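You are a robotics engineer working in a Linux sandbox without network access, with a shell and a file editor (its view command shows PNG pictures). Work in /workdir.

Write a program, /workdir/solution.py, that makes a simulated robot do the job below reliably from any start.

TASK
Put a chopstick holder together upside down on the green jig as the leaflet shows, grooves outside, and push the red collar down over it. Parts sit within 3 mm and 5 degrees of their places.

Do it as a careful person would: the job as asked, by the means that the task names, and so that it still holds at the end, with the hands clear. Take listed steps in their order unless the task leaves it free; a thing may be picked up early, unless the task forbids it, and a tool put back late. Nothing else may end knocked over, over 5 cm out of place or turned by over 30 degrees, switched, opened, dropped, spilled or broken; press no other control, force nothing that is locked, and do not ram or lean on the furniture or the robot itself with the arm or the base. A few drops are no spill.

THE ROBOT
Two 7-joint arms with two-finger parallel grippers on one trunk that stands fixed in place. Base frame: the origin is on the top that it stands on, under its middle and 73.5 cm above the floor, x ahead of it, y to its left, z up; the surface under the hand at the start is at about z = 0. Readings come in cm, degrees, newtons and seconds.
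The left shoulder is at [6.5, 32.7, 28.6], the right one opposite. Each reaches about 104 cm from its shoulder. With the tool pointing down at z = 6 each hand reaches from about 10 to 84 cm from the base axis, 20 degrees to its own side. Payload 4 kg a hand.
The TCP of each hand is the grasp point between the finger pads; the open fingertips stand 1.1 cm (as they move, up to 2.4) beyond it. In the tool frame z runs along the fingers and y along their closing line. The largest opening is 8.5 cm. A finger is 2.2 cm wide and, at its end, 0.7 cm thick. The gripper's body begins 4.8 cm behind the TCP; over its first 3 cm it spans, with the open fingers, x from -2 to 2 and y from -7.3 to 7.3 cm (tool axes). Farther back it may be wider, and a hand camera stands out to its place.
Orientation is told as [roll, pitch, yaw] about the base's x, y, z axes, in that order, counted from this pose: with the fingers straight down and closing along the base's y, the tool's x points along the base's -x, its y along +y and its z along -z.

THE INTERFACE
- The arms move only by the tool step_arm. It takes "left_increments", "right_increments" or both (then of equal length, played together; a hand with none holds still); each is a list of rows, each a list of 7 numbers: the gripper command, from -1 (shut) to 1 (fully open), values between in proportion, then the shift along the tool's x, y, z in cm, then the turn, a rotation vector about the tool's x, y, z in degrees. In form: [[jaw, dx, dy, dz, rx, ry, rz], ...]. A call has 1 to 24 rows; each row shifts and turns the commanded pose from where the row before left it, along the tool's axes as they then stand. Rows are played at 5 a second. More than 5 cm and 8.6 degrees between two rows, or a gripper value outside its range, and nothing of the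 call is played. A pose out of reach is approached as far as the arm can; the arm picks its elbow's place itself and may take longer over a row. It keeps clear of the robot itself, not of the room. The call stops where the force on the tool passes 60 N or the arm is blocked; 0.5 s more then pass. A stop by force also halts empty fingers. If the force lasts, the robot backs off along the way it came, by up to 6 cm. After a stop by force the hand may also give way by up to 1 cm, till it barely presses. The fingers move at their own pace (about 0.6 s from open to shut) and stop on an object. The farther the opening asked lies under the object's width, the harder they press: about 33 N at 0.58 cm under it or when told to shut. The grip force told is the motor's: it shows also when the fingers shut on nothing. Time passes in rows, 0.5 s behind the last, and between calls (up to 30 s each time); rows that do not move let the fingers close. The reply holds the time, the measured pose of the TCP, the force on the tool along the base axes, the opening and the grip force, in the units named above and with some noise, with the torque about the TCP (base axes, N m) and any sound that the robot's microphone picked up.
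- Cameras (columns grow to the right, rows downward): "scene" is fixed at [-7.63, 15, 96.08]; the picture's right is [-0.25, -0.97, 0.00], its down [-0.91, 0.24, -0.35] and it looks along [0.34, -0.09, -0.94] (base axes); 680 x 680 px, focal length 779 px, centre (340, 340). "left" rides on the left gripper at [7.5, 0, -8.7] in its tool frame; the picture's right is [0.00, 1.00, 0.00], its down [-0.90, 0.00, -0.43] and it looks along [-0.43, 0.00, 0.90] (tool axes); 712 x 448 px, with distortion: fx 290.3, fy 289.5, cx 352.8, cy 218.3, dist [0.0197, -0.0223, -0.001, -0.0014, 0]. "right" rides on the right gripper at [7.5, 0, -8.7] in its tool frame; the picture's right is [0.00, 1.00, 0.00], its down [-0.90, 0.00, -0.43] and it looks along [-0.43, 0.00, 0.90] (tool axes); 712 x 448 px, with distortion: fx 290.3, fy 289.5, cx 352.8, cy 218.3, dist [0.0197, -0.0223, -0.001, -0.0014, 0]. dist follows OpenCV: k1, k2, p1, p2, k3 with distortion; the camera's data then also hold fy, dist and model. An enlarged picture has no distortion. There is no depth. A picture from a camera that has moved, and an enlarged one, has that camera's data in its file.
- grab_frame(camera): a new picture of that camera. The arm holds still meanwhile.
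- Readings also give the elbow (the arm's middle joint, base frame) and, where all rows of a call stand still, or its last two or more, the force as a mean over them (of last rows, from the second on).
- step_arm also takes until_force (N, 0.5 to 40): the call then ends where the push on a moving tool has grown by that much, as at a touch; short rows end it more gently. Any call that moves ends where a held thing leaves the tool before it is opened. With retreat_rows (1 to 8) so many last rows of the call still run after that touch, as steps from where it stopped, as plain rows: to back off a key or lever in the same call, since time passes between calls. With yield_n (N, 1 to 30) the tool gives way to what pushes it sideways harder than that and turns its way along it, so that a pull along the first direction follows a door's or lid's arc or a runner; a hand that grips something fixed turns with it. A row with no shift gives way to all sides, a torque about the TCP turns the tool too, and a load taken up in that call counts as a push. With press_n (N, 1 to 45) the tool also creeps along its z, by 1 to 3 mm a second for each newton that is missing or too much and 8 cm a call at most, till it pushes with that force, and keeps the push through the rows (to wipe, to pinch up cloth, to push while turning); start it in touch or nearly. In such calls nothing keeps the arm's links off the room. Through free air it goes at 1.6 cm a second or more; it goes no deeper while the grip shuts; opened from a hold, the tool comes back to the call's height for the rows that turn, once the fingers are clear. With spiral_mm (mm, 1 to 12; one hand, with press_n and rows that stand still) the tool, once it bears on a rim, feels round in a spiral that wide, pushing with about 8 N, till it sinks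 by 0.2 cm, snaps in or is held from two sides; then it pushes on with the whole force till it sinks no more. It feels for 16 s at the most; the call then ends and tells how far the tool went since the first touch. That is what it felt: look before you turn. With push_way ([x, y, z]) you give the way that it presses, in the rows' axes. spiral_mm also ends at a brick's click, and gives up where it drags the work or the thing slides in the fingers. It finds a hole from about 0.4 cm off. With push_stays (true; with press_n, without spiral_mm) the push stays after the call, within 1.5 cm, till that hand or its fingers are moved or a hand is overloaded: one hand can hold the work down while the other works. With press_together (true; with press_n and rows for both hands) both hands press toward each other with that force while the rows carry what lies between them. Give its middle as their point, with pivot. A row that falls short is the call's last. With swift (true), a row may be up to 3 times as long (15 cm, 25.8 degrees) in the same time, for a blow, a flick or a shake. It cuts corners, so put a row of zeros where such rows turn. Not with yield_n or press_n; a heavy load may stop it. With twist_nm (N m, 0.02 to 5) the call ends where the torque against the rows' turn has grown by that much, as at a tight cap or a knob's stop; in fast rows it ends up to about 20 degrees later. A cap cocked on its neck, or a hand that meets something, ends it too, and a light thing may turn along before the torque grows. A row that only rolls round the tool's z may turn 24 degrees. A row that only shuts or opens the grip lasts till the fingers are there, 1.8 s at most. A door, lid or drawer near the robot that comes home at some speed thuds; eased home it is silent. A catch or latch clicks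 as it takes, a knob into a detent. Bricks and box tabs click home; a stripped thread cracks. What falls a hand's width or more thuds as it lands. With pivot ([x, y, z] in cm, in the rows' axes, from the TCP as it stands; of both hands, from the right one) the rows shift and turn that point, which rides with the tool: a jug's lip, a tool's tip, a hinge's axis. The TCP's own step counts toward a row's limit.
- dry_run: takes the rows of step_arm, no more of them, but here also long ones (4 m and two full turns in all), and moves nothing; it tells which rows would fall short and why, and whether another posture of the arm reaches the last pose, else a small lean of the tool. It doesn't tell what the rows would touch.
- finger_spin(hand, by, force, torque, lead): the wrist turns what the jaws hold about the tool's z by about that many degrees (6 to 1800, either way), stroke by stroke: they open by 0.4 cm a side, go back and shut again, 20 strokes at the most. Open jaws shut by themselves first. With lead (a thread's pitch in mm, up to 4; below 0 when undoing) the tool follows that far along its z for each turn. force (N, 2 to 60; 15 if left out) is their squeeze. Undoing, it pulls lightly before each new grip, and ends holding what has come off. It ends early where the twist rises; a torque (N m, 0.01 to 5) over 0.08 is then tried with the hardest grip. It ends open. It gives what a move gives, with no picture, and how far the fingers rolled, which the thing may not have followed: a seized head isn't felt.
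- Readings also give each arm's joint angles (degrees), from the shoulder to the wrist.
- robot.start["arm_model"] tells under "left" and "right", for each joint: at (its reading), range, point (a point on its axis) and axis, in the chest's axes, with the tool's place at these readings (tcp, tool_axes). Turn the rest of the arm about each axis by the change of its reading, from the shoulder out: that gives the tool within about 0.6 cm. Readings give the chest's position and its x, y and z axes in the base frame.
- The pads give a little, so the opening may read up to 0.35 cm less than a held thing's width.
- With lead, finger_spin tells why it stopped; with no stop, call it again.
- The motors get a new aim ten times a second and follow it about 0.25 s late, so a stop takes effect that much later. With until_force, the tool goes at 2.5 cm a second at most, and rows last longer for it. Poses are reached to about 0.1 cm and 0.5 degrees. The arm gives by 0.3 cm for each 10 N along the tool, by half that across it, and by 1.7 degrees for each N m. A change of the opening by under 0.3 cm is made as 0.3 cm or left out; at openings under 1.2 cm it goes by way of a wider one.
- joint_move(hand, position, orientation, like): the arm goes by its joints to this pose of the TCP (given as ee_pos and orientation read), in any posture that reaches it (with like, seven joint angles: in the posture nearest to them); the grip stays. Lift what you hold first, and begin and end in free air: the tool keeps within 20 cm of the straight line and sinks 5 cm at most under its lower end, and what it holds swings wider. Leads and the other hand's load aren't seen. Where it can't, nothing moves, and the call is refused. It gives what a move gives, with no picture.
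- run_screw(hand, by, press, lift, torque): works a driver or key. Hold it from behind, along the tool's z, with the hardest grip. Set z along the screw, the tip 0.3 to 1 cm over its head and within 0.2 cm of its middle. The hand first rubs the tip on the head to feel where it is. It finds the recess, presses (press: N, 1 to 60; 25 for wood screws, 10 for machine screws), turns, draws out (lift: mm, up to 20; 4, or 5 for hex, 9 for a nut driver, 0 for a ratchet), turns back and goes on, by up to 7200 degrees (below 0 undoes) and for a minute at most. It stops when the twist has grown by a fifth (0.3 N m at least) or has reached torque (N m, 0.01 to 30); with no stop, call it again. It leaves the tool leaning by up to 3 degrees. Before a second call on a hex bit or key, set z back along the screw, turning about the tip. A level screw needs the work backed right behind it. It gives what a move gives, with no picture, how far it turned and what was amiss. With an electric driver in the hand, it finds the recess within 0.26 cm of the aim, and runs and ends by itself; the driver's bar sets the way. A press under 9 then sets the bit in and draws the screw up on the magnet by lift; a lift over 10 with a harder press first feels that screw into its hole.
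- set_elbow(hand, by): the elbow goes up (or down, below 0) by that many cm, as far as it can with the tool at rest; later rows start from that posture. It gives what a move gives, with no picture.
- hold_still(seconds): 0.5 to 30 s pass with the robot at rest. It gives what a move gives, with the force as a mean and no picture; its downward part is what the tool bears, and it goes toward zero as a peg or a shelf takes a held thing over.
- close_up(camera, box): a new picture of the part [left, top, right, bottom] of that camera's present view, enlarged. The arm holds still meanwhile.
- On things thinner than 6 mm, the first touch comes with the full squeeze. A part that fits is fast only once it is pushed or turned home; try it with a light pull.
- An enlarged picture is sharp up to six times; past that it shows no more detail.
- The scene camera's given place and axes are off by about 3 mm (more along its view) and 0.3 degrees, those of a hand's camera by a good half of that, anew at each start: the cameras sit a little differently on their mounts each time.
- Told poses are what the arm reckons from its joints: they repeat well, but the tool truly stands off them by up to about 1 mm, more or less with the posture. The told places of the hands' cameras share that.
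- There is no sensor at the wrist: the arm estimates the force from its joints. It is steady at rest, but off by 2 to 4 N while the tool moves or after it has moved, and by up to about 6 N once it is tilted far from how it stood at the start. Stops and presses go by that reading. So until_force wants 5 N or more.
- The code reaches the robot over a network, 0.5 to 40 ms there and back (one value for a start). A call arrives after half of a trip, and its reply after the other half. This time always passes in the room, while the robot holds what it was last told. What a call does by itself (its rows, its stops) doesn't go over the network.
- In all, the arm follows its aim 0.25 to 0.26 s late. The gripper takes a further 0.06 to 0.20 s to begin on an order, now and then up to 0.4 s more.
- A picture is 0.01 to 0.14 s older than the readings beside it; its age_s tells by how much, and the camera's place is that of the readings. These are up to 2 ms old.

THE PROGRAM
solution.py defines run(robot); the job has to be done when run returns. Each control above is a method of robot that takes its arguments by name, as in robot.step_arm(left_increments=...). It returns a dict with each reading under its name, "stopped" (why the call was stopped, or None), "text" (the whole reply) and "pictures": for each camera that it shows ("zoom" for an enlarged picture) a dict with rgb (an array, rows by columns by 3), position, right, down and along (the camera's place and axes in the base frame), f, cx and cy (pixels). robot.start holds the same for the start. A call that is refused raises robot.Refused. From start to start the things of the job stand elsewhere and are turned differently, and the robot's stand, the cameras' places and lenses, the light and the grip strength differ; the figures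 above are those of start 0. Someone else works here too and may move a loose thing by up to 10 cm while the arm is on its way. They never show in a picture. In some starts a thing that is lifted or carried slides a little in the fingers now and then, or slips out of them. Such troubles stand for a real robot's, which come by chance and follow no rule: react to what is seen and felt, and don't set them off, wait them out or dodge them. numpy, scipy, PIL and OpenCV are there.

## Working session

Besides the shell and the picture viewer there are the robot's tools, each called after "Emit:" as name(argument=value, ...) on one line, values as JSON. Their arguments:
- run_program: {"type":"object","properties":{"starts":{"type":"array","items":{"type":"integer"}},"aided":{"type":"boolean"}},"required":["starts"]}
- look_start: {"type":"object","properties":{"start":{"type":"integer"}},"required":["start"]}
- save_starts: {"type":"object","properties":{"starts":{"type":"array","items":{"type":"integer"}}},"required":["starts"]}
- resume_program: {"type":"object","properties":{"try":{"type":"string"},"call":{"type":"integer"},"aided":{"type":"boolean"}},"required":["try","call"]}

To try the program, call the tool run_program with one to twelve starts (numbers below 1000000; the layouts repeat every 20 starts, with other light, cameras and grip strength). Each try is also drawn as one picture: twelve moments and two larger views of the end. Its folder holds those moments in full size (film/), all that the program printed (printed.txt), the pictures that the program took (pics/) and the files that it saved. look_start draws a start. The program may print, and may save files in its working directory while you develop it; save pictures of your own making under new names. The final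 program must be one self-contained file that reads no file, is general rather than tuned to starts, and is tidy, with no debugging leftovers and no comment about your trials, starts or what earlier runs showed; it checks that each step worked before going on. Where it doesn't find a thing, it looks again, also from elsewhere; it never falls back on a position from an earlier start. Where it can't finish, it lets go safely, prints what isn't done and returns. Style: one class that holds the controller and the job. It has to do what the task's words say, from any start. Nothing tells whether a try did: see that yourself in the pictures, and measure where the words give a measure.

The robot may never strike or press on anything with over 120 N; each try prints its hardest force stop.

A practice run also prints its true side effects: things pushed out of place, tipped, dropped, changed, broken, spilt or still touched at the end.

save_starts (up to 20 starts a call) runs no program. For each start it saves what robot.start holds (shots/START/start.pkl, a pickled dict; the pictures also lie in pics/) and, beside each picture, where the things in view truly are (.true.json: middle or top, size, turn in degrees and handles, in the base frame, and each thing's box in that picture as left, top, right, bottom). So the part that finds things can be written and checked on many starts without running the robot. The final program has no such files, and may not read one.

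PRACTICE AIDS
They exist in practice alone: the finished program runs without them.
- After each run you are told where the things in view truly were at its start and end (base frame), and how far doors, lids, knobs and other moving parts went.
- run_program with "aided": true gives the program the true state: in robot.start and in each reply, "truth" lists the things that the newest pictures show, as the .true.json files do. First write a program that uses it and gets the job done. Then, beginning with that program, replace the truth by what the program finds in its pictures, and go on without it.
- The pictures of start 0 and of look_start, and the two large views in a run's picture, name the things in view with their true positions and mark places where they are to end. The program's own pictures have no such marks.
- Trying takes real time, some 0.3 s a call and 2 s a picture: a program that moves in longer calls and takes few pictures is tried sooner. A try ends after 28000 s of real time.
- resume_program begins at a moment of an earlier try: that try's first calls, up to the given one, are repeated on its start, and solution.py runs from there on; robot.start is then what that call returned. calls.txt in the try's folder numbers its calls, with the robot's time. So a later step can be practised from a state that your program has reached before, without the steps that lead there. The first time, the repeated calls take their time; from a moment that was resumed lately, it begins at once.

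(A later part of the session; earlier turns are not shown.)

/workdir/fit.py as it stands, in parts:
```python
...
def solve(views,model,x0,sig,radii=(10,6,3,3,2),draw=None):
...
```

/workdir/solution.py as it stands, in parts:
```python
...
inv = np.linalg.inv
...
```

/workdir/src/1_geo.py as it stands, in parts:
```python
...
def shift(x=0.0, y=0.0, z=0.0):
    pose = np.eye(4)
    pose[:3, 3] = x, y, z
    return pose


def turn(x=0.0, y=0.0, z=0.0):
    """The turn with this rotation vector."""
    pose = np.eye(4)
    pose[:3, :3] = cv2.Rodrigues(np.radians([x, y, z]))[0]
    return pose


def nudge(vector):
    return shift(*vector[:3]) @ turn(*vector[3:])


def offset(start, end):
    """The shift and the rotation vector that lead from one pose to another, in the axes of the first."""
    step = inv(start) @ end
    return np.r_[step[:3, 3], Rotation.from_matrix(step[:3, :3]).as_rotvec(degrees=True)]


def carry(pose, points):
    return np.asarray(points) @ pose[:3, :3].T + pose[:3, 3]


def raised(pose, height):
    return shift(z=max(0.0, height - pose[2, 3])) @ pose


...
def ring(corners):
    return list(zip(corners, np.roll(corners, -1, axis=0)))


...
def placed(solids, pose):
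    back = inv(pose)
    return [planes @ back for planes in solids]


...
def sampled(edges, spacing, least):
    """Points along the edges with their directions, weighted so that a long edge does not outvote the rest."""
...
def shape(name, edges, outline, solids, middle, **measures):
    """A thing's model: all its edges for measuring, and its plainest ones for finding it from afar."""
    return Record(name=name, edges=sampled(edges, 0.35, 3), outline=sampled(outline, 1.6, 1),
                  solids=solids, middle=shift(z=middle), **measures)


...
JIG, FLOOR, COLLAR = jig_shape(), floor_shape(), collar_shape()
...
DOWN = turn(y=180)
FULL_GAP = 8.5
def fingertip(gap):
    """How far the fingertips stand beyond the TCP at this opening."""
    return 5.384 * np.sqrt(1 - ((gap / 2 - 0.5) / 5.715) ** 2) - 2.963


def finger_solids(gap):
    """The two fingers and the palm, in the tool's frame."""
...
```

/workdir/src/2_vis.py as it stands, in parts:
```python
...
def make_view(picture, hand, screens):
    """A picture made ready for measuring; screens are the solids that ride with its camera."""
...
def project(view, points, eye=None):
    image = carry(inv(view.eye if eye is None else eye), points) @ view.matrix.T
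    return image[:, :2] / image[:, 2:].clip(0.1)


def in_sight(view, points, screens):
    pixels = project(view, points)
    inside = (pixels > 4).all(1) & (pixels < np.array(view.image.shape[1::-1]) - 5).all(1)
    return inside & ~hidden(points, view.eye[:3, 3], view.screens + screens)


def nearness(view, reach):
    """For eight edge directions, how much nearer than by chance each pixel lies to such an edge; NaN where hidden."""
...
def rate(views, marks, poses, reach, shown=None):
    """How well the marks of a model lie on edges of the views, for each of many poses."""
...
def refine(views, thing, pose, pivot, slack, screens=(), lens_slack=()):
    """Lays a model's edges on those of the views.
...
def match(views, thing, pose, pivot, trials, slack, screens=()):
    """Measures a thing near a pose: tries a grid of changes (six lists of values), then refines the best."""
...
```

```bash
cd /workdir && cat > src/3_ctl.py <<'EOF'


# ---------------------------------------------------------------------------- the robot and its job

SIDE_OF = {'left': 1, 'right': -1}
SHOULDER = np.array([6.0, 33.0, 28.6])
CAMERA = shift(7.5, 0, -8.7) @ turn(y=-25.5) @ turn(z=90)
CAMERA_FOCAL, CAMERA_CENTRE, CAMERA_SIZE = 290.0, np.array([353, 218]), np.array([712, 448])
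TRAVEL_HEIGHT, LOOK_HEIGHT = 25.0, 19.0


class Assembler:
    """Drives one hand at a time while the other is parked. A step that fails raises RuntimeError."""

    def __init__(self, robot):
        self.robot, self.reading = robot, robot.start
        self.arms, self.chest = robot.start['arm_model'], np.array(robot.start['chest position'])
        self.hand = 'left'
        self.aim = {hand: self.measured(hand) for hand in SIDE_OF}
        self.opening = dict.fromkeys(SIDE_OF, FULL_GAP)
        self.lens = {}
        self.held = None
        self.jig = None
        self.overview = []
        self.loose = []
        self.mounted = []

    # ------------------------------------------------------------------------ arms

    def measured(self, hand=None):
        hand = hand or self.hand
        pose = shift(*self.reading[hand + '_ee_pos'])
        pose[:3, :3] = Rotation.from_euler('xyz', self.reading[hand + '_orientation'], degrees=True).as_matrix()
        return pose @ DOWN

    def gap(self):
        return float(np.clip(self.reading[self.hand + '_finger_gap'], 0, FULL_GAP))

    def forward(self, hand, joints):
        """The tool's pose at these joint angles, with a point on each joint's axis and the axes."""
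        arm, link = self.arms[hand], shift(*self.chest)
        points, axes = [], []
        for point, axis, angle in zip(np.array(arm['point']), np.array(arm['axis']), joints - arm['at']):
            points.append(carry(link, point))
            axes.append(link[:3, :3] @ axis)
            link = link @ shift(*point) @ turn(*(axis * angle)) @ shift(*-point)
        tool = shift(*arm['tcp'])
        tool[:3, :3] = np.transpose(arm['tool_axes'])
        return link @ tool, np.array(points), np.array(axes)

    def posture(self, hand, pose):
        """The elbow-up joint angles for a pose and their least distance from a limit, negative if out of reach."""
        sign, free = -SIDE_OF[hand], [0, 1, 3, 4, 5, 6]
        wrist = carry(pose, [0, 0, -31]) - SHOULDER * (1, -sign, 1)
        bearing, yaw = np.degrees([np.arctan2(wrist[1], wrist[0]), np.arctan2(-pose[0, 1], pose[1, 1])])
        joints = np.array([sign * bearing, 20, 0, 90, 0, 70, sign * (yaw - bearing + 180)])
        limits = np.array(self.arms[hand]['range'])
        limits[3, 0] = 22
        for _ in range(25):
            tool, points, axes = self.forward(hand, joints)
            twist = Rotation.from_matrix(pose[:3, :3] @ tool[:3, :3].T).as_rotvec()
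            error = np.r_[pose[:3, 3] - tool[:3, 3], 30 * twist]
            if norm(error) < 0.05:
                joints = (joints + 180) % 360 - 180
                return joints, min((joints - limits[:, 0]).min(), (limits[:, 1] - joints).min())
            slopes = np.c_[np.cross(axes, tool[:3, 3] - points), 30 * axes][free]
            step = np.degrees(np.linalg.solve(slopes @ slopes.T + 4 * np.eye(6), slopes @ error))
            joints[free] += step * 20 / max(20, abs(step).max())
        return joints, -90.0

    def margin(self, hand, poses):
        """The least room that the joints have at these poses; more than enough counts as enough."""
        least = 10.0
        for pose in poses:
            least = min(least, self.posture(hand, pose)[1]) if least > 0 else least
        return least

    def take_reading(self, reading, aim):
        """Notes a move's outcome and tells whether it ran to its end."""
        self.reading = reading
        self.aim[self.hand] = self.measured() if reading['stopped'] else aim
        if self.held and self.gap() < self.held.thing.width / 2:
            name, self.held = self.held.thing.name, None
            raise RuntimeError(f'the {name} slipped out of the fingers')
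        return not reading['stopped']

    def play(self, poses, **options):
        for first in range(0, len(poses), 24):
            path = [self.aim[self.hand]] + poses[first:first + 24]
            jaw = 2 * self.opening[self.hand] / FULL_GAP - 1
            rows = [[float(jaw), *offset(a, b).tolist()] for a, b in zip(path, path[1:])]
            if not self.take_reading(self.robot.step_arm(**{self.hand + '_increments': rows}, **options), path[-1]):
                return False
        return True

    def line(self, target, step):
        start = self.aim[self.hand]
        way = offset(start, target)
        count = int(max(1, np.ceil(norm(way[:3]) / step), np.ceil(norm(way[3:]) / min(8, 8 * step))))
        return [start @ nudge(way * (i + 1) / count) for i in range(count)]

    def feel(self, target, force=7, step=0.4):
        """Moves straight to the target unless something is touched; tells whether it got there."""
        return self.play(self.line(target, step), until_force=force)

    def move(self, target, step=3.0):
        """Moves straight to the target, through free air."""
        if not self.play(self.line(target, step)):
            raise RuntimeError(f"the {self.hand} hand was stopped: {self.reading['stopped']}")
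        self.confirm(target)

    def confirm(self, target):
        miss = offset(target, self.measured())
        if norm(miss[:3]) > 1 or norm(miss[3:]) > 3:
            self.aim[self.hand] = self.measured()
            raise RuntimeError(f'the {self.hand} hand did not reach its pose')

    def jaws(self, opening):
        self.opening[self.hand] = opening
        self.play([self.aim[self.hand]])

    def release(self, opening):
        self.held = None
        self.jaws(opening)

    def travel(self, target, height=TRAVEL_HEIGHT):
        """Goes to the target above everything on the table, by the joints unless it is close by."""
        joints, margin = self.posture(self.hand, raised(target, height))
        if margin < 0:
            raise RuntimeError(f'the pose is out of reach of the {self.hand} hand')
        self.rise(height)
        over = raised(target, height)
        if abs(joints - self.reading[self.hand + '_joint angles']).max() < 25:
            self.move(over)
        else:
            angles = Rotation.from_matrix((over @ DOWN)[:3, :3]).as_euler('xyz', degrees=True)
            self.take_reading(self.robot.joint_move(hand=self.hand, position=over[:3, 3].tolist(),
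                                                    orientation=angles.tolist(), like=joints.tolist()), over)
            self.confirm(over)
        if target[2, 3] < height:
            self.move(target)

    def rise(self, height):
        if self.aim[self.hand][2, 3] < height - 1:
            self.move(raised(self.aim[self.hand], height))

    def park(self):
        sign = SIDE_OF[self.hand]
        rest = shift(24, 6 + 46 * sign, 44) @ turn(z=90 * sign) @ DOWN
        if norm(offset(rest, self.aim[self.hand])) > 1:
            self.rise(TRAVEL_HEIGHT + 5)
            self.travel(rest)

    def use(self, hand):
        """Makes way for this hand and makes it the working one."""
        if hand != self.hand:
            self.park()
            self.hand = hand

    # ------------------------------------------------------------------------ cameras

    def picture(self, points=None):
        """A view from the working hand, enlarged around the points if there are any."""
        if points is None:
            picture = self.robot.grab_frame(camera=self.hand)['pictures'][self.hand]
        else:
            rays = carry(inv(self.measured() @ CAMERA), points)
            pixels = (rays[:, :2] / rays[:, 2:].clip(1) * CAMERA_FOCAL + CAMERA_CENTRE).clip(0, CAMERA_SIZE)
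            size = CAMERA_SIZE * np.clip(((np.ptp(pixels, axis=0) + 40) / CAMERA_SIZE).max(), 0.25, 0.9)
            corner = ((pixels.min(0) + pixels.max(0) - size) / 2).clip(0, CAMERA_SIZE - size)
            frame = [int(value) for value in (*corner, *(corner + size))]
            picture = self.robot.close_up(camera=self.hand, box=frame)['pictures']['zoom']
        view = make_view(picture, self.hand, placed(finger_solids(self.gap()), self.measured()))
        view.eye = view.told @ self.lens.get(self.hand, np.eye(4))
        return view

    def survey(self, round_number=0):
        """Takes wide pictures of the whole table, from other places in each round."""
        self.overview = []
        ahead, aside = (19, 26, 22)[round_number % 3], (0, 7, -6)[round_number % 3]
        for hand in sorted(SIDE_OF, key=lambda name: name != self.hand):
            self.use(hand)
            self.jaws(1.5)
            for y in (-24, -6) if hand == 'right' else (16, 42):
                self.travel(shift(ahead, y + aside, 38) @ turn(y=4) @ DOWN)
                self.overview.append(self.picture())
EOF
cat > src/dev_collect.py <<'EOF'


import pickle
LOG = open('log.txt', 'w')
def log(*a): print(*a, file=LOG, flush=True)
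def run(robot):
    import traceback
    j = Assembler(robot); saved = []
    grab, zoom = robot.grab_frame, robot.close_up
    class R:
        def __getattr__(s, n):
            f = getattr(robot, n)
            if n not in ('grab_frame', 'close_up'): return f
            def g(**k):
                r = f(**k); p = dict(r['pictures']['zoom' if n == 'close_up' else k['camera']])
                p['rgb'] = cv2.imencode('.png', p['rgb'])[1]
                saved.append(dict(p=p, hand=j.hand, tool=j.measured(), gap=j.gap(), truth=r.get('truth'), tag=j.tag)); return r
            return g
    j.robot = R()
    try:
        j.tag = 'survey'
        j.hand = 'right'; j.park(); j.hand = 'left'
        j.survey()
        things = {}
        for s in saved:
            for t in s['truth']: things[t['name'], tuple(t['centre'])] = t
        wide = max((t for t in things.values() if t['name'] == 'wide side'), key=lambda t: t['centre'][1])
        jig = shift(wide['centre'][0] - 4, wide['centre'][1] - 17, 0)
        for hand in ('right', 'left'):
            j.use(hand); j.jaws(8.5); j.tag = 'jig'
            for k, (yaw, z) in enumerate(((0, 21), (90, 27), (180, 21), (270, 27))):
                for d in (0, 15, -15):
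                    T = jig @ turn(z=yaw + d) @ shift(3.5, 0, z) @ DOWN
                    if j.margin(hand, [T, raised(T, 25)]) > 3:
                        j.travel(T); j.picture(carry(jig, JIG.edges.points)); break
    except Exception: log(traceback.format_exc()); print('EXC')
    pickle.dump(saved, open('views.pkl', 'wb'))
EOF
cat src/1_geo.py src/2_vis.py src/3_ctl.py src/dev_collect.py > solution.py && python3 - <<'EOF'
import pickle,sys,time
sys.path.insert(0,'/workdir')
import os; os.chdir('/workdir/v')
from solution import *
class R: start=pickle.load(open('/workdir/shots/0/start.pkl','rb'))
j=Assembler(R)
print(np.round(j.measured()@CAMERA,3)); p=R.start['pictures']['left']; print(p['right'],p['down'],p['along'],p['position'])
t=time.time()
for h in SIDE_OF:
    s=SIDE_OF[h]
    print(h,j.posture(h,shift(24, 6 + 46 * s, 44) @ turn(z=90 * s) @ DOWN))
    for y in (-24, -6) if h == 'right' else (16, 42):
        q,m=j.posture(h,shift(19, y, 38) @ turn(y=4) @ DOWN); print(np.round(q),m)
    print(np.round(j.posture(h,j.measured(h))[0]))
print(time.time()-t, fingertip(8.5),fingertip(0.6),fingertip(4.8))
EOF
```

```text
[[ 0.0000e+00  9.0300e-01  4.2900e-01  2.8395e+01]
 [ 1.0000e+00 -1.0000e-03  2.0000e-03  2.8625e+01]
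 [ 2.0000e-03  4.2900e-01 -9.0300e-01  4.2863e+01]
 [ 0.0000e+00  0.0000e+00  0.0000e+00  1.0000e+00]]
[9.0e-04 1.0e+00 1.6e-03] [ 0.9026 -0.0016  0.4305] [ 0.4305  0.0011 -0.9026] [28.4  28.72 42.96]
left (array([-4.68425303e+01, -6.74452990e+00,  0.00000000e+00,  8.84244344e+01,
        4.20943158e-03,  9.83122655e+01,  1.36840679e+02]), np.float64(18.687734468344388))
[ 48. -12.   0. 104.  -3.  91. 132.] 25.978720875504678
[ -31.  -19.    0.  108.    2.   94. -149.] 22.599053301208983
[  8.  -1.   0. 101.   0.  80. 172.]
right (array([-2.16538491e+01, -1.59547616e+01,  0.00000000e+00,  9.51366521e+01,
        1.84702244e-03,  1.00811675e+02,  1.11653770e+02]), np.float64(16.18832501955717))
[ 30. -19.   0. 108.  -2.  94. 150.] 22.581195422913197
[ 60.  -1.   0.  94.  -3.  89. 120.] 28.30200430542709
[ 39.  11.   0.  87.   0.  82. 141.]
0.05150556564331055 1.0998463933931113 2.4177021142360378 2.114746803800948
```

Emit:
run_program(starts=[20,21,22,23,24,25,26,27,28,29], aided=true)

```text
start 20: the program ran to its end; ended at 107 s after 40 calls; force stops 0; side effects: none; picture: runs/009_start20/film.png
truly, at the start (base frame, cm): wide side middle [34.0, 18.0, 7.1], turned -90.0 degrees; narrow side middle [34.0, 28.5, 7.1], turned -90.0 degrees; wide side middle [34.0, -16.0, 7.1], turned -90.0 degrees; narrow side middle [34.0, -26.5, 7.1], turned -90.0 degrees; square floor middle [22.0, 20.0, 1.9], turned -70.0 degrees; red collar middle [6.5, -13.1, 0.8], turned 19.0 degrees; leaflet middle [50.4, -6.7, 13.3], turned -93.0 degrees
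truly, at the end (base frame, cm): wide side middle [34.0, 18.0, 7.1], turned -90.0 degrees; narrow side middle [34.0, 28.5, 7.1], turned -90.0 degrees; wide side middle [34.0, -16.0, 7.1], turned -90.0 degrees; narrow side middle [34.0, -26.5, 7.1], turned -90.0 degrees; square floor middle [22.0, 20.0, 1.9], turned -70.0 degrees; red collar middle [6.5, -13.1, 0.8], turned 19.0 degrees; leaflet middle [50.4, -6.7, 13.3], turned -93.0 degrees

start 21: the program ran to its end; ended at 108 s after 40 calls; force stops 0; side effects: none; picture: runs/009_start21/film.png
truly, at the start (base frame, cm): wide side middle [39.0, 13.0, 7.1], turned -90.0 degrees; narrow side middle [39.0, 23.5, 7.1], turned -90.0 degrees; wide side middle [39.0, -21.0, 7.1], turned -90.0 degrees; narrow side middle [39.0, -31.5, 7.1], turned -90.0 degrees; square floor middle [27.0, 15.0, 1.9], turned -70.0 degrees; red collar middle [16.6, -14.1, 0.8], turned -38.0 degrees; leaflet middle [59.0, -11.7, 13.3], turned -86.0 degrees
truly, at the end (base frame, cm): wide side middle [39.0, 13.0, 7.1], turned -90.0 degrees; narrow side middle [39.0, 23.5, 7.1], turned -90.0 degrees; wide side middle [39.0, -21.0, 7.1], turned -90.0 degrees; narrow side middle [39.0, -31.5, 7.1], turned -90.0 degrees; square floor middle [27.0, 15.0, 1.9], turned -70.0 degrees; red collar middle [16.6, -14.1, 0.8], turned -38.0 degrees; leaflet middle [59.0, -11.7, 13.3], turned -86.0 degrees

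start 22: the program ran to its end; ended at 122 s after 40 calls; force stops 0; side effects: none; picture: runs/009_start22/film.png
truly, at the start (base frame, cm): wide side middle [34.0, 38.0, 7.1], turned -90.0 degrees; narrow side middle [34.0, 48.5, 7.1], turned -90.0 degrees; wide side middle [34.0, 4.0, 7.1], turned -90.0 degrees; narrow side middle [34.0, -6.5, 7.1], turned -90.0 degrees; square floor middle [22.0, 40.0, 1.9], turned -70.0 degrees; red collar middle [12.5, -0.8, 0.8], turned 103.0 degrees; leaflet middle [56.8, 27.9, 13.3], turned -95.0 degrees; g clamp middle [59.0, 68.0, 1.3], turned -70.0 degrees
truly, at the end (base frame, cm): wide side middle [34.0, 38.0, 7.1], turned -90.0 degrees; narrow side middle [34.0, 48.5, 7.1], turned -90.0 degrees; wide side middle [34.0, 4.0, 7.1], turned -90.0 degrees; narrow side middle [34.0, -6.5, 7.1], turned -90.0 degrees; square floor middle [22.0, 40.0, 1.9], turned -70.0 degrees; red collar middle [12.5, -0.8, 0.8], turned 103.0 degrees; leaflet middle [56.8, 27.9, 13.3], turned -95.0 degrees

start 23: the program ran to its end; ended at 107 s after 40 calls; force stops 0; side effects: none; picture: runs/009_start23/film.png
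truly, at the start (base frame, cm): wide side middle [34.0, 18.0, 7.1], turned -90.0 degrees; narrow side middle [34.0, 28.5, 7.1], turned -90.0 degrees; wide side middle [34.0, -16.0, 7.1], turned -90.0 degrees; narrow side middle [34.0, -26.5, 7.1], turned -90.0 degrees; square floor middle [22.0, 20.0, 1.9], turned -70.0 degrees; red collar middle [18.8, -16.9, 0.8], turned -16.0 degrees; leaflet middle [52.9, -10.2, 13.3], turned -89.0 degrees
truly, at the end (base frame, cm): wide side middle [34.0, 18.0, 7.1], turned -90.0 degrees; narrow side middle [34.0, 28.5, 7.1], turned -90.0 degrees; wide side middle [34.0, -16.0, 7.1], turned -90.0 degrees; narrow side middle [34.0, -26.5, 7.1], turned -90.0 degrees; square floor middle [22.0, 20.0, 1.9], turned -70.0 degrees; red collar middle [18.8, -16.9, 0.8], turned -16.0 degrees; leaflet middle [52.9, -10.2, 13.3], turned -89.0 degrees

start 24: the program ran to its end; ended at 121 s after 41 calls; force stops 0; side effects: none; picture: runs/009_start24/film.png
truly, at the start (base frame, cm): wide side middle [39.0, 28.0, 7.1], turned -90.0 degrees; narrow side middle [39.0, 38.5, 7.1], turned -90.0 degrees; wide side middle [39.0, -6.0, 7.1], turned -90.0 degrees; narrow side middle [39.0, -16.5, 7.1], turned -90.0 degrees; square floor middle [27.0, 30.0, 1.9], turned -70.0 degrees; red collar middle [25.0, -20.8, 0.8], turned -81.0 degrees; leaflet middle [61.3, 12.8, 13.3], turned -87.0 degrees; g clamp middle [64.0, 58.0, 1.3], turned -70.0 degrees
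truly, at the end (base frame, cm): wide side middle [39.0, 28.0, 7.1], turned -90.0 degrees; narrow side middle [39.0, 38.5, 7.1], turned -90.0 degrees; wide side middle [39.0, -6.0, 7.1], turned -90.0 degrees; narrow side middle [39.0, -16.5, 7.1], turned -90.0 degrees; square floor middle [27.0, 30.0, 1.9], turned -70.0 degrees; red collar middle [25.0, -20.8, 0.8], turned -81.0 degrees; leaflet middle [61.3, 12.8, 13.3], turned -87.0 degrees

start 25: the program ran to its end; ended at 111 s after 40 calls; force stops 0; side effects: none; picture: runs/009_start25/film.png
truly, at the start (base frame, cm): wide side middle [34.0, 18.0, 7.1], turned -90.0 degrees; narrow side middle [34.0, 28.5, 7.1], turned -90.0 degrees; wide side middle [34.0, -16.0, 7.1], turned -90.0 degrees; narrow side middle [34.0, -26.5, 7.1], turned -90.0 degrees; square floor middle [22.0, 20.0, 1.9], turned -70.0 degrees; red collar middle [6.3, -17.4, 0.8], turned 107.0 degrees; leaflet middle [55.1, 4.7, 13.3], turned -105.0 degrees; g clamp middle [59.0, 48.0, 1.3], turned -70.0 degrees
truly, at the end (base frame, cm): wide side middle [34.0, 18.0, 7.1], turned -90.0 degrees; narrow side middle [34.0, 28.5, 7.1], turned -90.0 degrees; wide side middle [34.0, -16.0, 7.1], turned -90.0 degrees; narrow side middle [34.0, -26.5, 7.1], turned -90.0 degrees; square floor middle [22.0, 20.0, 1.9], turned -70.0 degrees; red collar middle [6.3, -17.4, 0.8], turned 107.0 degrees; leaflet middle [55.1, 4.7, 13.3], turned -105.0 degrees

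start 26: the program ran to its end; ended at 118 s after 40 calls; force stops 0; side effects: none; picture: runs/009_start26/film.png
truly, at the start (base frame, cm): wide side middle [39.0, 23.0, 7.1], turned -90.0 degrees; narrow side middle [39.0, 33.5, 7.1], turned -90.0 degrees; wide side middle [39.0, -11.0, 7.1], turned -90.0 degrees; narrow side middle [39.0, -21.5, 7.1], turned -90.0 degrees; square floor middle [27.0, 25.0, 1.9], turned -70.0 degrees; red collar middle [24.9, -25.3, 0.8], turned 176.0 degrees; leaflet middle [57.5, 3.4, 13.3], turned -84.0 degrees
truly, at the end (base frame, cm): wide side middle [39.0, 23.0, 7.1], turned -90.0 degrees; narrow side middle [39.0, 33.5, 7.1], turned -90.0 degrees; wide side middle [39.0, -11.0, 7.1], turned -90.0 degrees; narrow side middle [39.0, -21.5, 7.1], turned -90.0 degrees; square floor middle [27.0, 25.0, 1.9], turned -70.0 degrees; red collar middle [24.9, -25.3, 0.8], turned 176.0 degrees; leaflet middle [57.5, 3.4, 13.3], turned -84.0 degrees

start 27: the program ran to its end; ended at 111 s after 40 calls; force stops 0; side effects: none; picture: runs/009_start27/film.png
truly, at the start (base frame, cm): wide side middle [39.0, 18.0, 7.1], turned -90.0 degrees; narrow side middle [39.0, 28.5, 7.1], turned -90.0 degrees; wide side middle [39.0, -16.0, 7.1], turned -90.0 degrees; narrow side middle [39.0, -26.5, 7.1], turned -90.0 degrees; square floor middle [27.0, 20.0, 1.9], turned -70.0 degrees; red collar middle [19.2, -16.7, 0.8], turned 73.0 degrees; leaflet middle [60.5, 3.7, 13.3], turned -79.0 degrees; g clamp middle [64.0, 48.0, 1.3], turned -70.0 degrees
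truly, at the end (base frame, cm): wide side middle [39.0, 18.0, 7.1], turned -90.0 degrees; narrow side middle [39.0, 28.5, 7.1], turned -90.0 degrees; wide side middle [39.0, -16.0, 7.1], turned -90.0 degrees; narrow side middle [39.0, -26.5, 7.1], turned -90.0 degrees; square floor middle [27.0, 20.0, 1.9], turned -70.0 degrees; red collar middle [19.2, -16.7, 0.8], turned 73.0 degrees; leaflet middle [60.5, 3.7, 13.3], turned -79.0 degrees

start 28: the program ran to its end; ended at 120 s after 40 calls; force stops 0; side effects: none; picture: runs/009_start28/film.png
truly, at the start (base frame, cm): wide side middle [39.0, 23.0, 7.1], turned -90.0 degrees; narrow side middle [39.0, 33.5, 7.1], turned -90.0 degrees; wide side middle [39.0, -11.0, 7.1], turned -90.0 degrees; narrow side middle [39.0, -21.5, 7.1], turned -90.0 degrees; square floor middle [27.0, 25.0, 1.9], turned -70.0 degrees; red collar middle [24.0, -27.1, 0.8], turned 46.0 degrees; leaflet middle [55.3, 11.8, 13.3], turned -93.0 degrees; g clamp middle [64.0, 53.0, 1.3], turned -70.0 degrees
truly, at the end (base frame, cm): wide side middle [39.0, 23.0, 7.1], turned -90.0 degrees; narrow side middle [39.0, 33.5, 7.1], turned -90.0 degrees; wide side middle [39.0, -11.0, 7.1], turned -90.0 degrees; narrow side middle [39.0, -21.5, 7.1], turned -90.0 degrees; square floor middle [27.0, 25.0, 1.9], turned -70.0 degrees; red collar middle [24.0, -27.1, 0.8], turned 46.0 degrees; leaflet middle [55.3, 11.8, 13.3], turned -93.0 degrees

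start 29: the program ran to its end; ended at 110 s after 40 calls; force stops 0; side effects: none; picture: runs/009_start29/film.png
truly, at the start (base frame, cm): wide side middle [39.0, 23.0, 7.1], turned -90.0 degrees; narrow side middle [39.0, 33.5, 7.1], turned -90.0 degrees; wide side middle [39.0, -11.0, 7.1], turned -90.0 degrees; narrow side middle [39.0, -21.5, 7.1], turned -90.0 degrees; square floor middle [27.0, 25.0, 1.9], turned -70.0 degrees; red collar middle [15.8, -2.0, 0.8], turned -63.0 degrees; leaflet middle [59.5, 16.8, 13.3], turned -94.0 degrees
truly, at the end (base frame, cm): wide side middle [39.0, 23.0, 7.1], turned -90.0 degrees; narrow side middle [39.0, 33.5, 7.1], turned -90.0 degrees; wide side middle [39.0, -11.0, 7.1], turned -90.0 degrees; narrow side middle [39.0, -21.5, 7.1], turned -90.0 degrees; square floor middle [27.0, 25.0, 1.9], turned -70.0 degrees; red collar middle [15.8, -2.0, 0.8], turned -63.0 degrees; leaflet middle [59.5, 16.8, 13.3], turned -94.0 degrees
```

```bash
cd /workdir && cat runs/009_start2*/log.txt | head; cat > off.py <<'EOF'
import pickle,sys,time,glob,os
src=''.join(open(f'/workdir/src/{n}.py').read() for n in ('1_geo','2_vis','3_ctl'))
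if os.path.exists('/workdir/src/4_job.py'): src+=open('/workdir/src/4_job.py').read()
exec(compile(src,'main','exec'))
np.set_printoptions(precision=2,suppress=True,linewidth=200)
def load(d,tag=None):
    out=[]
    for s in pickle.load(open(f'/workdir/runs/{d}/views.pkl','rb')):
        if tag and not s['tag'].startswith(tag): continue
        p=dict(s['p']); p['rgb']=cv2.imdecode(p['rgb'],1)
        v=make_view(p,s['hand'],placed(finger_solids(s['gap']),s['tool'])); v.rgb=p['rgb']; v.s=s
        if s.get('lens') is not None: v.eye=v.told@s['lens']
        out.append(v)
    return out
def draw(v,items,screens=()):
    im=np.ascontiguousarray(v.rgb[...,::-1])
    for thing,pose in items:
        P=carry(pose,thing.edges.points); ok=in_sight(v,P,list(screens)+placed(thing.solids,pose))
        for a in project(v,P[ok]): cv2.circle(im,tuple(np.round(a*16).astype(int).tolist()),14,(255,255,0),-1,cv2.LINE_AA,4)
    return im
def mont(ims,name,cols=2):
    ims=[cv2.resize(i,(712,448)) if i.shape[:2]!=(448,712) else i for i in ims]
    while len(ims)%cols: ims.append(ims[0]*0)
    cv2.imwrite(name,np.vstack([np.hstack(ims[i:i+cols]) for i in range(0,len(ims),cols)]))
def truths(vs):
    T={}
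    for v in vs:
        for t in v.s['truth']: T[t['name'],tuple(t['centre'])]=t
    return list(T.values())
EOF
python3 - <<'EOF'
from off import *
vs=load('009_start22','survey'); ims=[]
for v in vs:
    im=draw(v,[]); n=nearness(v,3); im[np.isnan(n[0])]//=2; ims.append(im)
for v in vs[:2]:
    e=cv2.Canny(*[(d * 32).astype(np.int16) for d in (v.dx, v.dy)],3 * 32 * v.grain, 5 * 32 * v.grain, L2gradient=True); ims.append(np.dstack([e]*3)); print(v.grain)
mont(ims,'v/a.png')
EOF
```

```text
1.1996028
1.1371157
```

View /workdir/v/a.png

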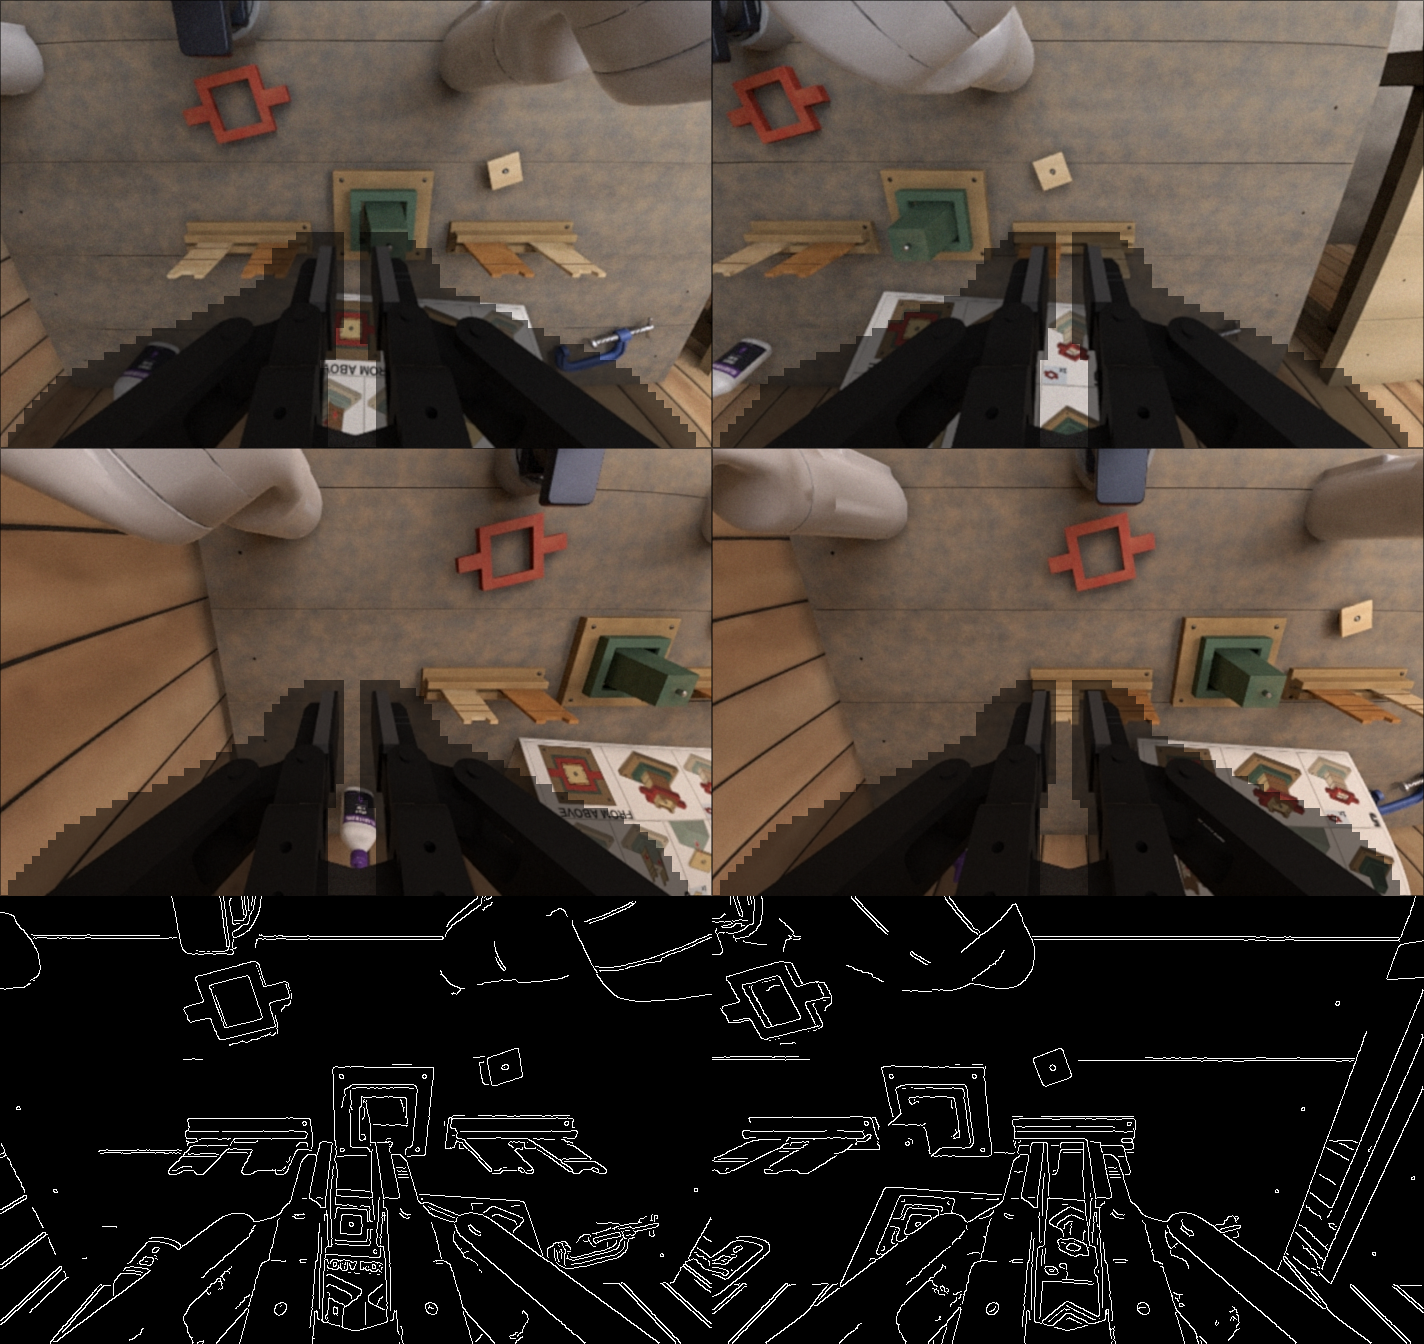

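```bash
cd /workdir && cat >> src/2_vis.py <<'EOF'


def search(views, thing, attitudes, screens=()):
    """Likely poses of a thing anywhere on the table, best first. Attitudes are the ways it may rest at the origin."""
    spots = box(np.arange(0, 52, 0.7), np.arange(-42, 62, 0.7), [0])
    poses = np.tile(np.eye(4, dtype=np.float32), (len(spots), 1, 1))
    best, best_pose = np.full(len(spots), -1.0), poses.copy()
    for attitude in attitudes:
        poses[:] = attitude
        poses[:, :3, 3] += spots
        score = rate(views, thing.outline, poses, 4)
        best_pose[score > best] = poses[score > best]
        best = np.maximum(best, score)
    found = []
    for _ in range(6):
        pose = np.float64(best_pose[best.argmax()])
        best[norm(spots - spots[best.argmax()], axis=1) < 2.5] = -1
        pivot, steps = shift(*(pose @ thing.middle)[:3, 3]), np.linspace(-0.6, 0.6, 5)
        found.append(match(views, thing, pose, pivot, (steps, steps, [0], [0], [0], 10 * steps),
                           (1, 1, 0.1, 0.5, 0.5, 10), screens))
    return sorted(found, key=lambda fit: -fit.share)
EOF
cat > t1.py <<'EOF'
from off import *
for d in sys.argv[1:]:
    vs=load(d,'survey'); T=truths(vs)
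    wide = max((t for t in T if t['name'] == 'wide side'), key=lambda t: t['centre'][1])
    T.append(dict(name='jig',centre=[wide['centre'][0]-4,wide['centre'][1]-17,6],yaw=0))
    for th,att in ((JIG,[turn(z=a) for a in range(-40,50,10)]),(FLOOR,[shift(z=1.6)@turn(z=a) for a in range(0,90,15)]),(COLLAR,[turn(z=a) for a in range(0,180,10)]),
        (NARROW,[shift(z=1.2)@turn(z=a) for a in range(97,277,15)]),(WIDE,[shift(z=1.2)@turn(z=a) for a in range(97,277,15)])):
        t0=time.time(); F=search(vs,th,att); out=''
        for f in F:
            c=(f.pose@th.middle)[:3,3]; e=min(norm(c-t['centre']) for t in T if th.name in t['name'])
            out+=f' {f.share:.2f}' + (f'*{e:.2f}' if e<1 else '     ')
        print(d[-2:],f'{th.name:12s}{time.time()-t0:4.1f}s',out)
EOF
(python3 t1.py 009_start2{0,1,2,3,4} > v/o1 &  python3 t1.py 009_start2{5,6,7,8,9} > v/o2; wait); cat v/o1 v/o2
```

```text
20 jig          3.8s  0.90*0.17 0.46      0.40      0.37      0.13      0.08     
20 floor        0.7s  0.84*0.12 0.48      0.44      0.44      0.42      0.41     
20 collar       2.9s  0.84*0.29 0.41      0.39      0.35      0.31      0.29     
20 narrow side  1.3s  0.59*0.19 0.46      0.41      0.41      0.34      0.31     
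20 wide side    1.5s  0.57      0.42      0.40      0.38      0.37      0.34     
21 jig          3.7s  0.83*0.34 0.33      0.29      0.21      0.15      0.14     
21 floor        0.7s  0.88*0.31 0.55      0.47      0.46      0.45      0.37     
21 collar       3.1s  0.97*0.36 0.30      0.25      0.25      0.23      0.17     
21 narrow side  1.6s  0.43      0.43      0.40      0.40      0.39      0.32     
21 wide side    1.6s  0.45      0.44      0.43      0.42      0.40      0.34     
22 jig          3.9s  0.80*0.22 0.41      0.39      0.35      0.24      0.19     
22 floor        0.8s  0.88*0.18 0.58      0.47      0.46      0.43      0.41     
22 collar       3.1s  0.96*0.29 0.36      0.30      0.23      0.23      0.14     
22 narrow side  1.6s  0.36      0.35      0.32      0.31      0.30      0.20     
22 wide side    1.6s  0.38      0.37      0.36      0.32      0.32      0.27     
23 jig          3.6s  0.90*0.46 0.36      0.35      0.32      0.32      0.27     
23 floor        0.7s  0.87*0.33 0.60      0.56      0.52      0.46      0.43     
23 collar       3.2s  0.91*0.54 0.33      0.25      0.25      0.23      0.16     
23 narrow side  1.6s  0.55      0.44      0.40      0.36      0.27      0.24     
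23 wide side    1.6s  0.47      0.44      0.43      0.36      0.36      0.29     
24 jig          3.8s  0.87*0.13 0.42      0.35      0.33      0.28      0.21     
24 floor        0.8s  0.77*0.13 0.50      0.49      0.46      0.42      0.39     
24 collar       3.4s  0.90*0.13 0.34      0.28      0.26      0.26      0.23     
24 narrow side  1.6s  0.50      0.39      0.36      0.34      0.29      0.29     
24 wide side    1.6s  0.51      0.43      0.39      0.37      0.35      0.33     
25 jig          3.8s  0.81*0.34 0.44      0.39      0.36      0.31      0.16     
25 floor        0.6s  0.74*0.32 0.67      0.45      0.40      0.40      0.38     
25 collar       3.0s  0.81*0.36 0.36      0.36      0.27      0.26      0.19     
25 narrow side  1.4s  0.58      0.43      0.42      0.38      0.35      0.30     
25 wide side    1.6s  0.56      0.48      0.40      0.39      0.37      0.35     
26 jig          3.8s  0.88*0.31 0.39      0.25      0.23      0.19      0.09     
26 floor        0.7s  0.76*0.29 0.48      0.47      0.46      0.45      0.41     
26 collar       3.0s  0.86*0.32 0.36      0.30      0.30      0.30      0.26     
26 narrow side  1.6s  0.44      0.41      0.38      0.32      0.31      0.26     
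26 wide side    1.7s  0.45      0.40      0.37      0.36      0.32      0.31     
27 jig          3.8s  0.92*0.22 0.41      0.29      0.21      0.17      0.17     
27 floor        0.8s  0.87*0.17 0.53      0.50      0.48      0.38      0.31     
27 collar       3.2s  0.97*0.24 0.41      0.37      0.33      0.24      0.20     
27 narrow side  1.5s  0.62      0.42      0.42      0.39      0.36      0.33     
27 wide side    1.7s  0.42      0.41      0.37      0.32      0.31      0.27     
28 jig          3.9s  0.88*0.31 0.45      0.41      0.27      0.22      0.16     
28 floor        0.8s  0.72*0.18 0.63      0.48      0.44      0.43      0.36     
28 collar       3.1s  0.99*0.38 0.46      0.32      0.29      0.28      0.25     
28 narrow side  1.7s  0.41      0.38      0.37      0.35      0.34      0.34     
28 wide side    1.5s  0.37      0.37      0.35      0.35      0.31      0.17     
29 jig          3.7s  0.85*0.32 0.39      0.37      0.27      0.18      0.11     
29 floor        0.7s  0.74*0.23 0.53      0.50      0.45      0.40      0.37     
29 collar       3.2s  0.82*0.38 0.36      0.33      0.30      0.27      0.26     
29 narrow side  1.6s  0.40      0.39      0.35      0.35      0.34      0.32     
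29 wide side    1.8s  0.39      0.37      0.34      0.32      0.28      0.24     
```

```bash
cd /workdir && cat > t2.py <<'EOF'
from off import *
d='009_start22'
vs=load(d,'survey'); T=truths(vs); items=[]
for t in T:
    if 'side' in t['name']:
        th=NARROW if 'narrow' in t['name'] else WIDE
        P=shift(*t['centre'][:2],1.2)@turn(z=180)
        print(t['name'],rate(vs,th.outline,np.array([P,P@turn(z=7),P@shift(.3,.3,0)]),4),[round(float(rate([v],th.outline,np.array([P]),4)[0]),2) for v in vs])
        f=refine(vs,th,P,P@th.middle,(1,1,.1,.5,.5,10)); print(f.share,offset(P,f.pose)); items.append((th,P))
F=search(vs,NARROW,[shift(z=1.2)@turn(z=a) for a in range(97,277,15)])
for f in F: print(f.pose[:3,3],f.share,rate(vs,NARROW.outline,np.array([f.pose]),4))
ims=[cv2.resize(draw(v,items)[150:374,100:456] if i%2==0 else draw(v,items)[150:374,356:712],(712,448),interpolation=cv2.INTER_CUBIC) for i,v in enumerate(vs)]
mont(ims,'v/a.png')
EOF
python3 t2.py
```

```text
wide side [0.2  0.19 0.08] [0.14, 0.3, -0.16, 0.26]
0.6445916114790287 [-0.04 -0.12  0.07  0.21 -0.28 -0.5 ]
narrow side [0.09 0.11 0.14] [0.08, 0.0, 0.0, 0.12]
0.5859375 [-0.17 -0.31  0.05  0.08 -0.3  -0.75]
wide side [0.08 0.08 0.01] [-0.0, 0.01, 0.14, 0.24]
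0.637065637065637 [ 0.07 -0.18  0.07 -0.05 -0.53  0.81]
narrow side [0.19 0.15 0.08] [0.21, 0.02, 0.24, 0.39]
0.5915492957746479 [ 0.07 -0.19  0.02 -0.06 -0.36  0.01]
[34.04 35.21  1.23] 0.3589108910891089 [0.38]
[ 51.53 -39.25   1.2 ] 0.34517766497461927 [0.28]
[34.15 46.15  1.19] 0.3231292517006803 [0.32]
[ 50.44 -37.75   1.2 ] 0.3140096618357488 [0.28]
[10.48 32.03  1.22] 0.2952586206896552 [0.28]
[ 10.66 -33.18   1.21] 0.20057306590257878 [0.33]
```

View /workdir/v/a.png

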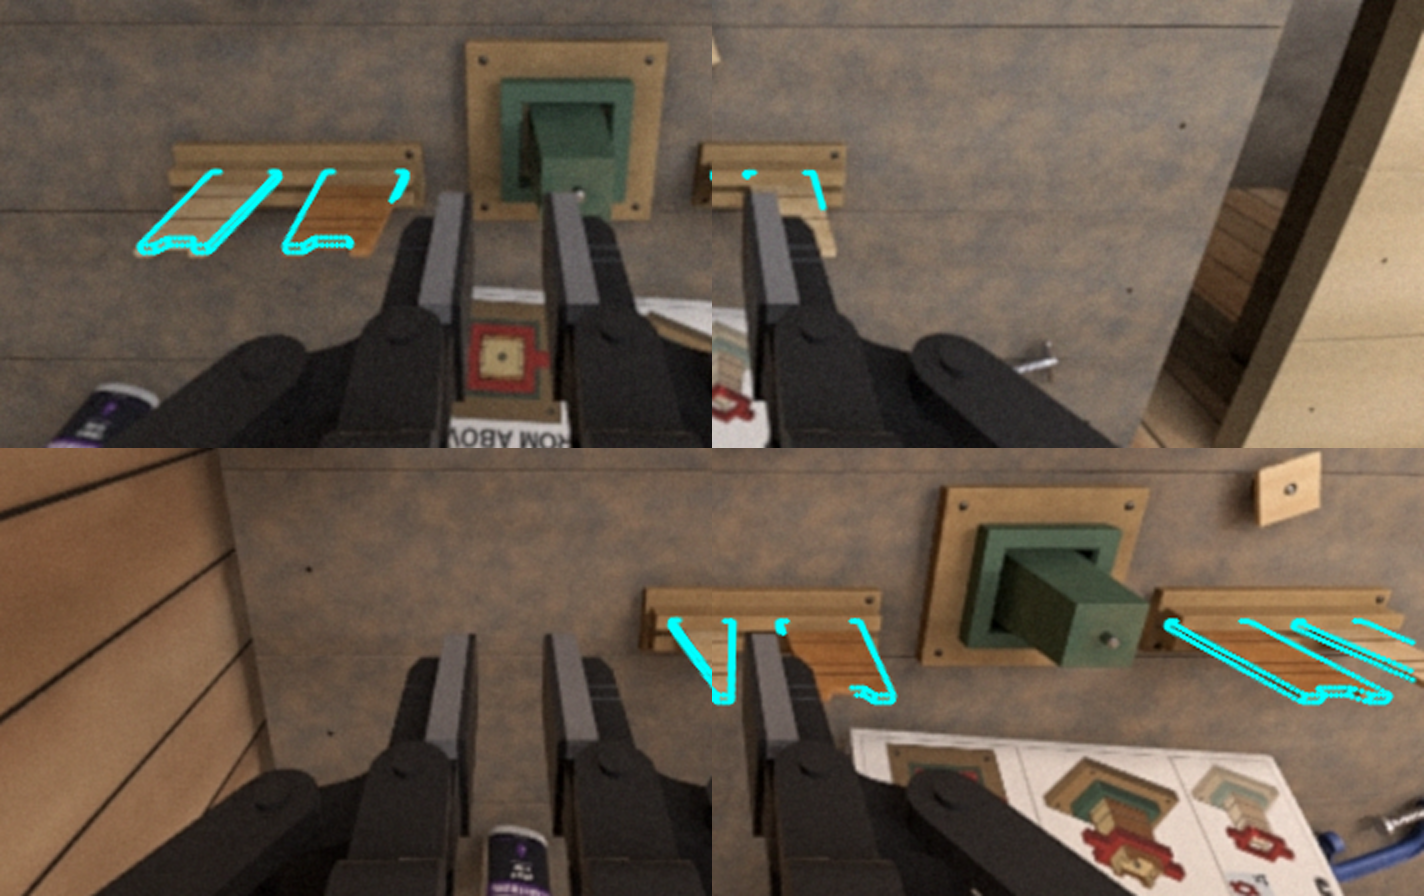

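```bash
cd /workdir && cat > t2.py <<'EOF'
from off import *
from scipy.ndimage import maximum_filter
def outline(foot,top,notch,nb,mode):
    deep=SIDE_LENGTH-.88; z0=2.5
    half=[(foot-(foot-top)*z0/11.8,z0),(top,11.8),(notch,11.8),(nb,deep)]
    line=np.array([(0,y,z) for y,z in half]+[(0,-y,z) for y,z in half[::-1]],float)
    e=[]
    for x in ((0,) if mode==0 else (.3,-.3)): e+=ring(line+(x,0,0))[:-1]
    m=sampled(e,1.6,1)
    if mode==2: m.weights[:]=1
    return m
xs,ys=np.arange(0,52,.6),np.arange(-42,62,.6)
spots=box(xs,ys,[0])
for d in sys.argv[1:]:
  vs=load(d,'survey'); T=truths(vs)
  for mode,reach in ((1,4),(2,4),(2,3)):
    out=''
    for name,dims in (('narrow',(2.92,2.33,1.31,.93)),('wide',(3.52,2.92,1.63,1.215))):
        m=outline(*dims,mode); best=np.full(len(spots),-1.)
        for a in range(97,277,15):
            P=np.tile(np.float32(shift(z=1.2)@turn(z=a)),(len(spots),1,1)); P[:,:3,3]+=spots
            best=np.maximum(best,rate(vs,m,P,reach))
        out+=' | '
        for k in range(7):
            i=best.argmax(); e=min(norm(spots[i,:2]-t['centre'][:2]) for t in T if name in t['name'])
            out+=f' {best[i]:.2f}'+('*' if e<.9 else ' '); best[norm(spots-spots[i],axis=1)<2.5]=-1
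    print(d[-2:],mode,reach,out)
EOF
(python3 t2.py 009_start2{1,2} > v/o1 &  python3 t2.py 009_start2{5,8} > v/o2; wait); cat v/o1 v/o2
```

```text
21 1 4  |  0.36* 0.33* 0.33  0.29  0.28  0.26  0.26  |  0.36* 0.30* 0.27  0.26  0.25  0.25  0.25 
21 2 4  |  0.38* 0.35  0.33* 0.29  0.29  0.28  0.28  |  0.37* 0.33* 0.28  0.28  0.27  0.26  0.26 
21 2 3  |  0.31* 0.30  0.27* 0.25  0.25  0.24  0.21  |  0.32* 0.29* 0.25  0.24  0.24  0.24  0.23 
22 1 4  |  0.36  0.33  0.30  0.25  0.25* 0.25  0.25* |  0.37  0.31  0.30  0.29* 0.27* 0.25  0.24 
22 2 4  |  0.34  0.29* 0.28* 0.28  0.25  0.25  0.25  |  0.34  0.29* 0.25  0.25* 0.24  0.24  0.24 
22 2 3  |  0.31  0.25  0.24* 0.23  0.22* 0.21  0.20  |  0.32  0.24* 0.22  0.22  0.21  0.21  0.21 
25 1 4  |  0.32* 0.29  0.28  0.27* 0.27  0.26  0.25  |  0.32* 0.29  0.28  0.27* 0.27  0.26  0.23 
25 2 4  |  0.30  0.29* 0.28  0.27  0.27* 0.27  0.26  |  0.30* 0.29  0.29  0.28  0.27  0.27* 0.26 
25 2 3  |  0.27  0.23* 0.22  0.22  0.22* 0.21  0.21  |  0.25  0.25* 0.24  0.23  0.22  0.22  0.21*
28 1 4  |  0.33* 0.33  0.25  0.25  0.24  0.24  0.24  |  0.31* 0.24  0.24  0.23  0.22  0.22  0.22 
28 2 4  |  0.36* 0.34  0.28  0.27  0.25  0.24* 0.24  |  0.31* 0.27  0.27  0.25  0.25  0.24  0.24 
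28 2 3  |  0.30* 0.30  0.24  0.23  0.22  0.22  0.21  |  0.26* 0.24  0.23  0.21  0.20  0.20  0.19 
```

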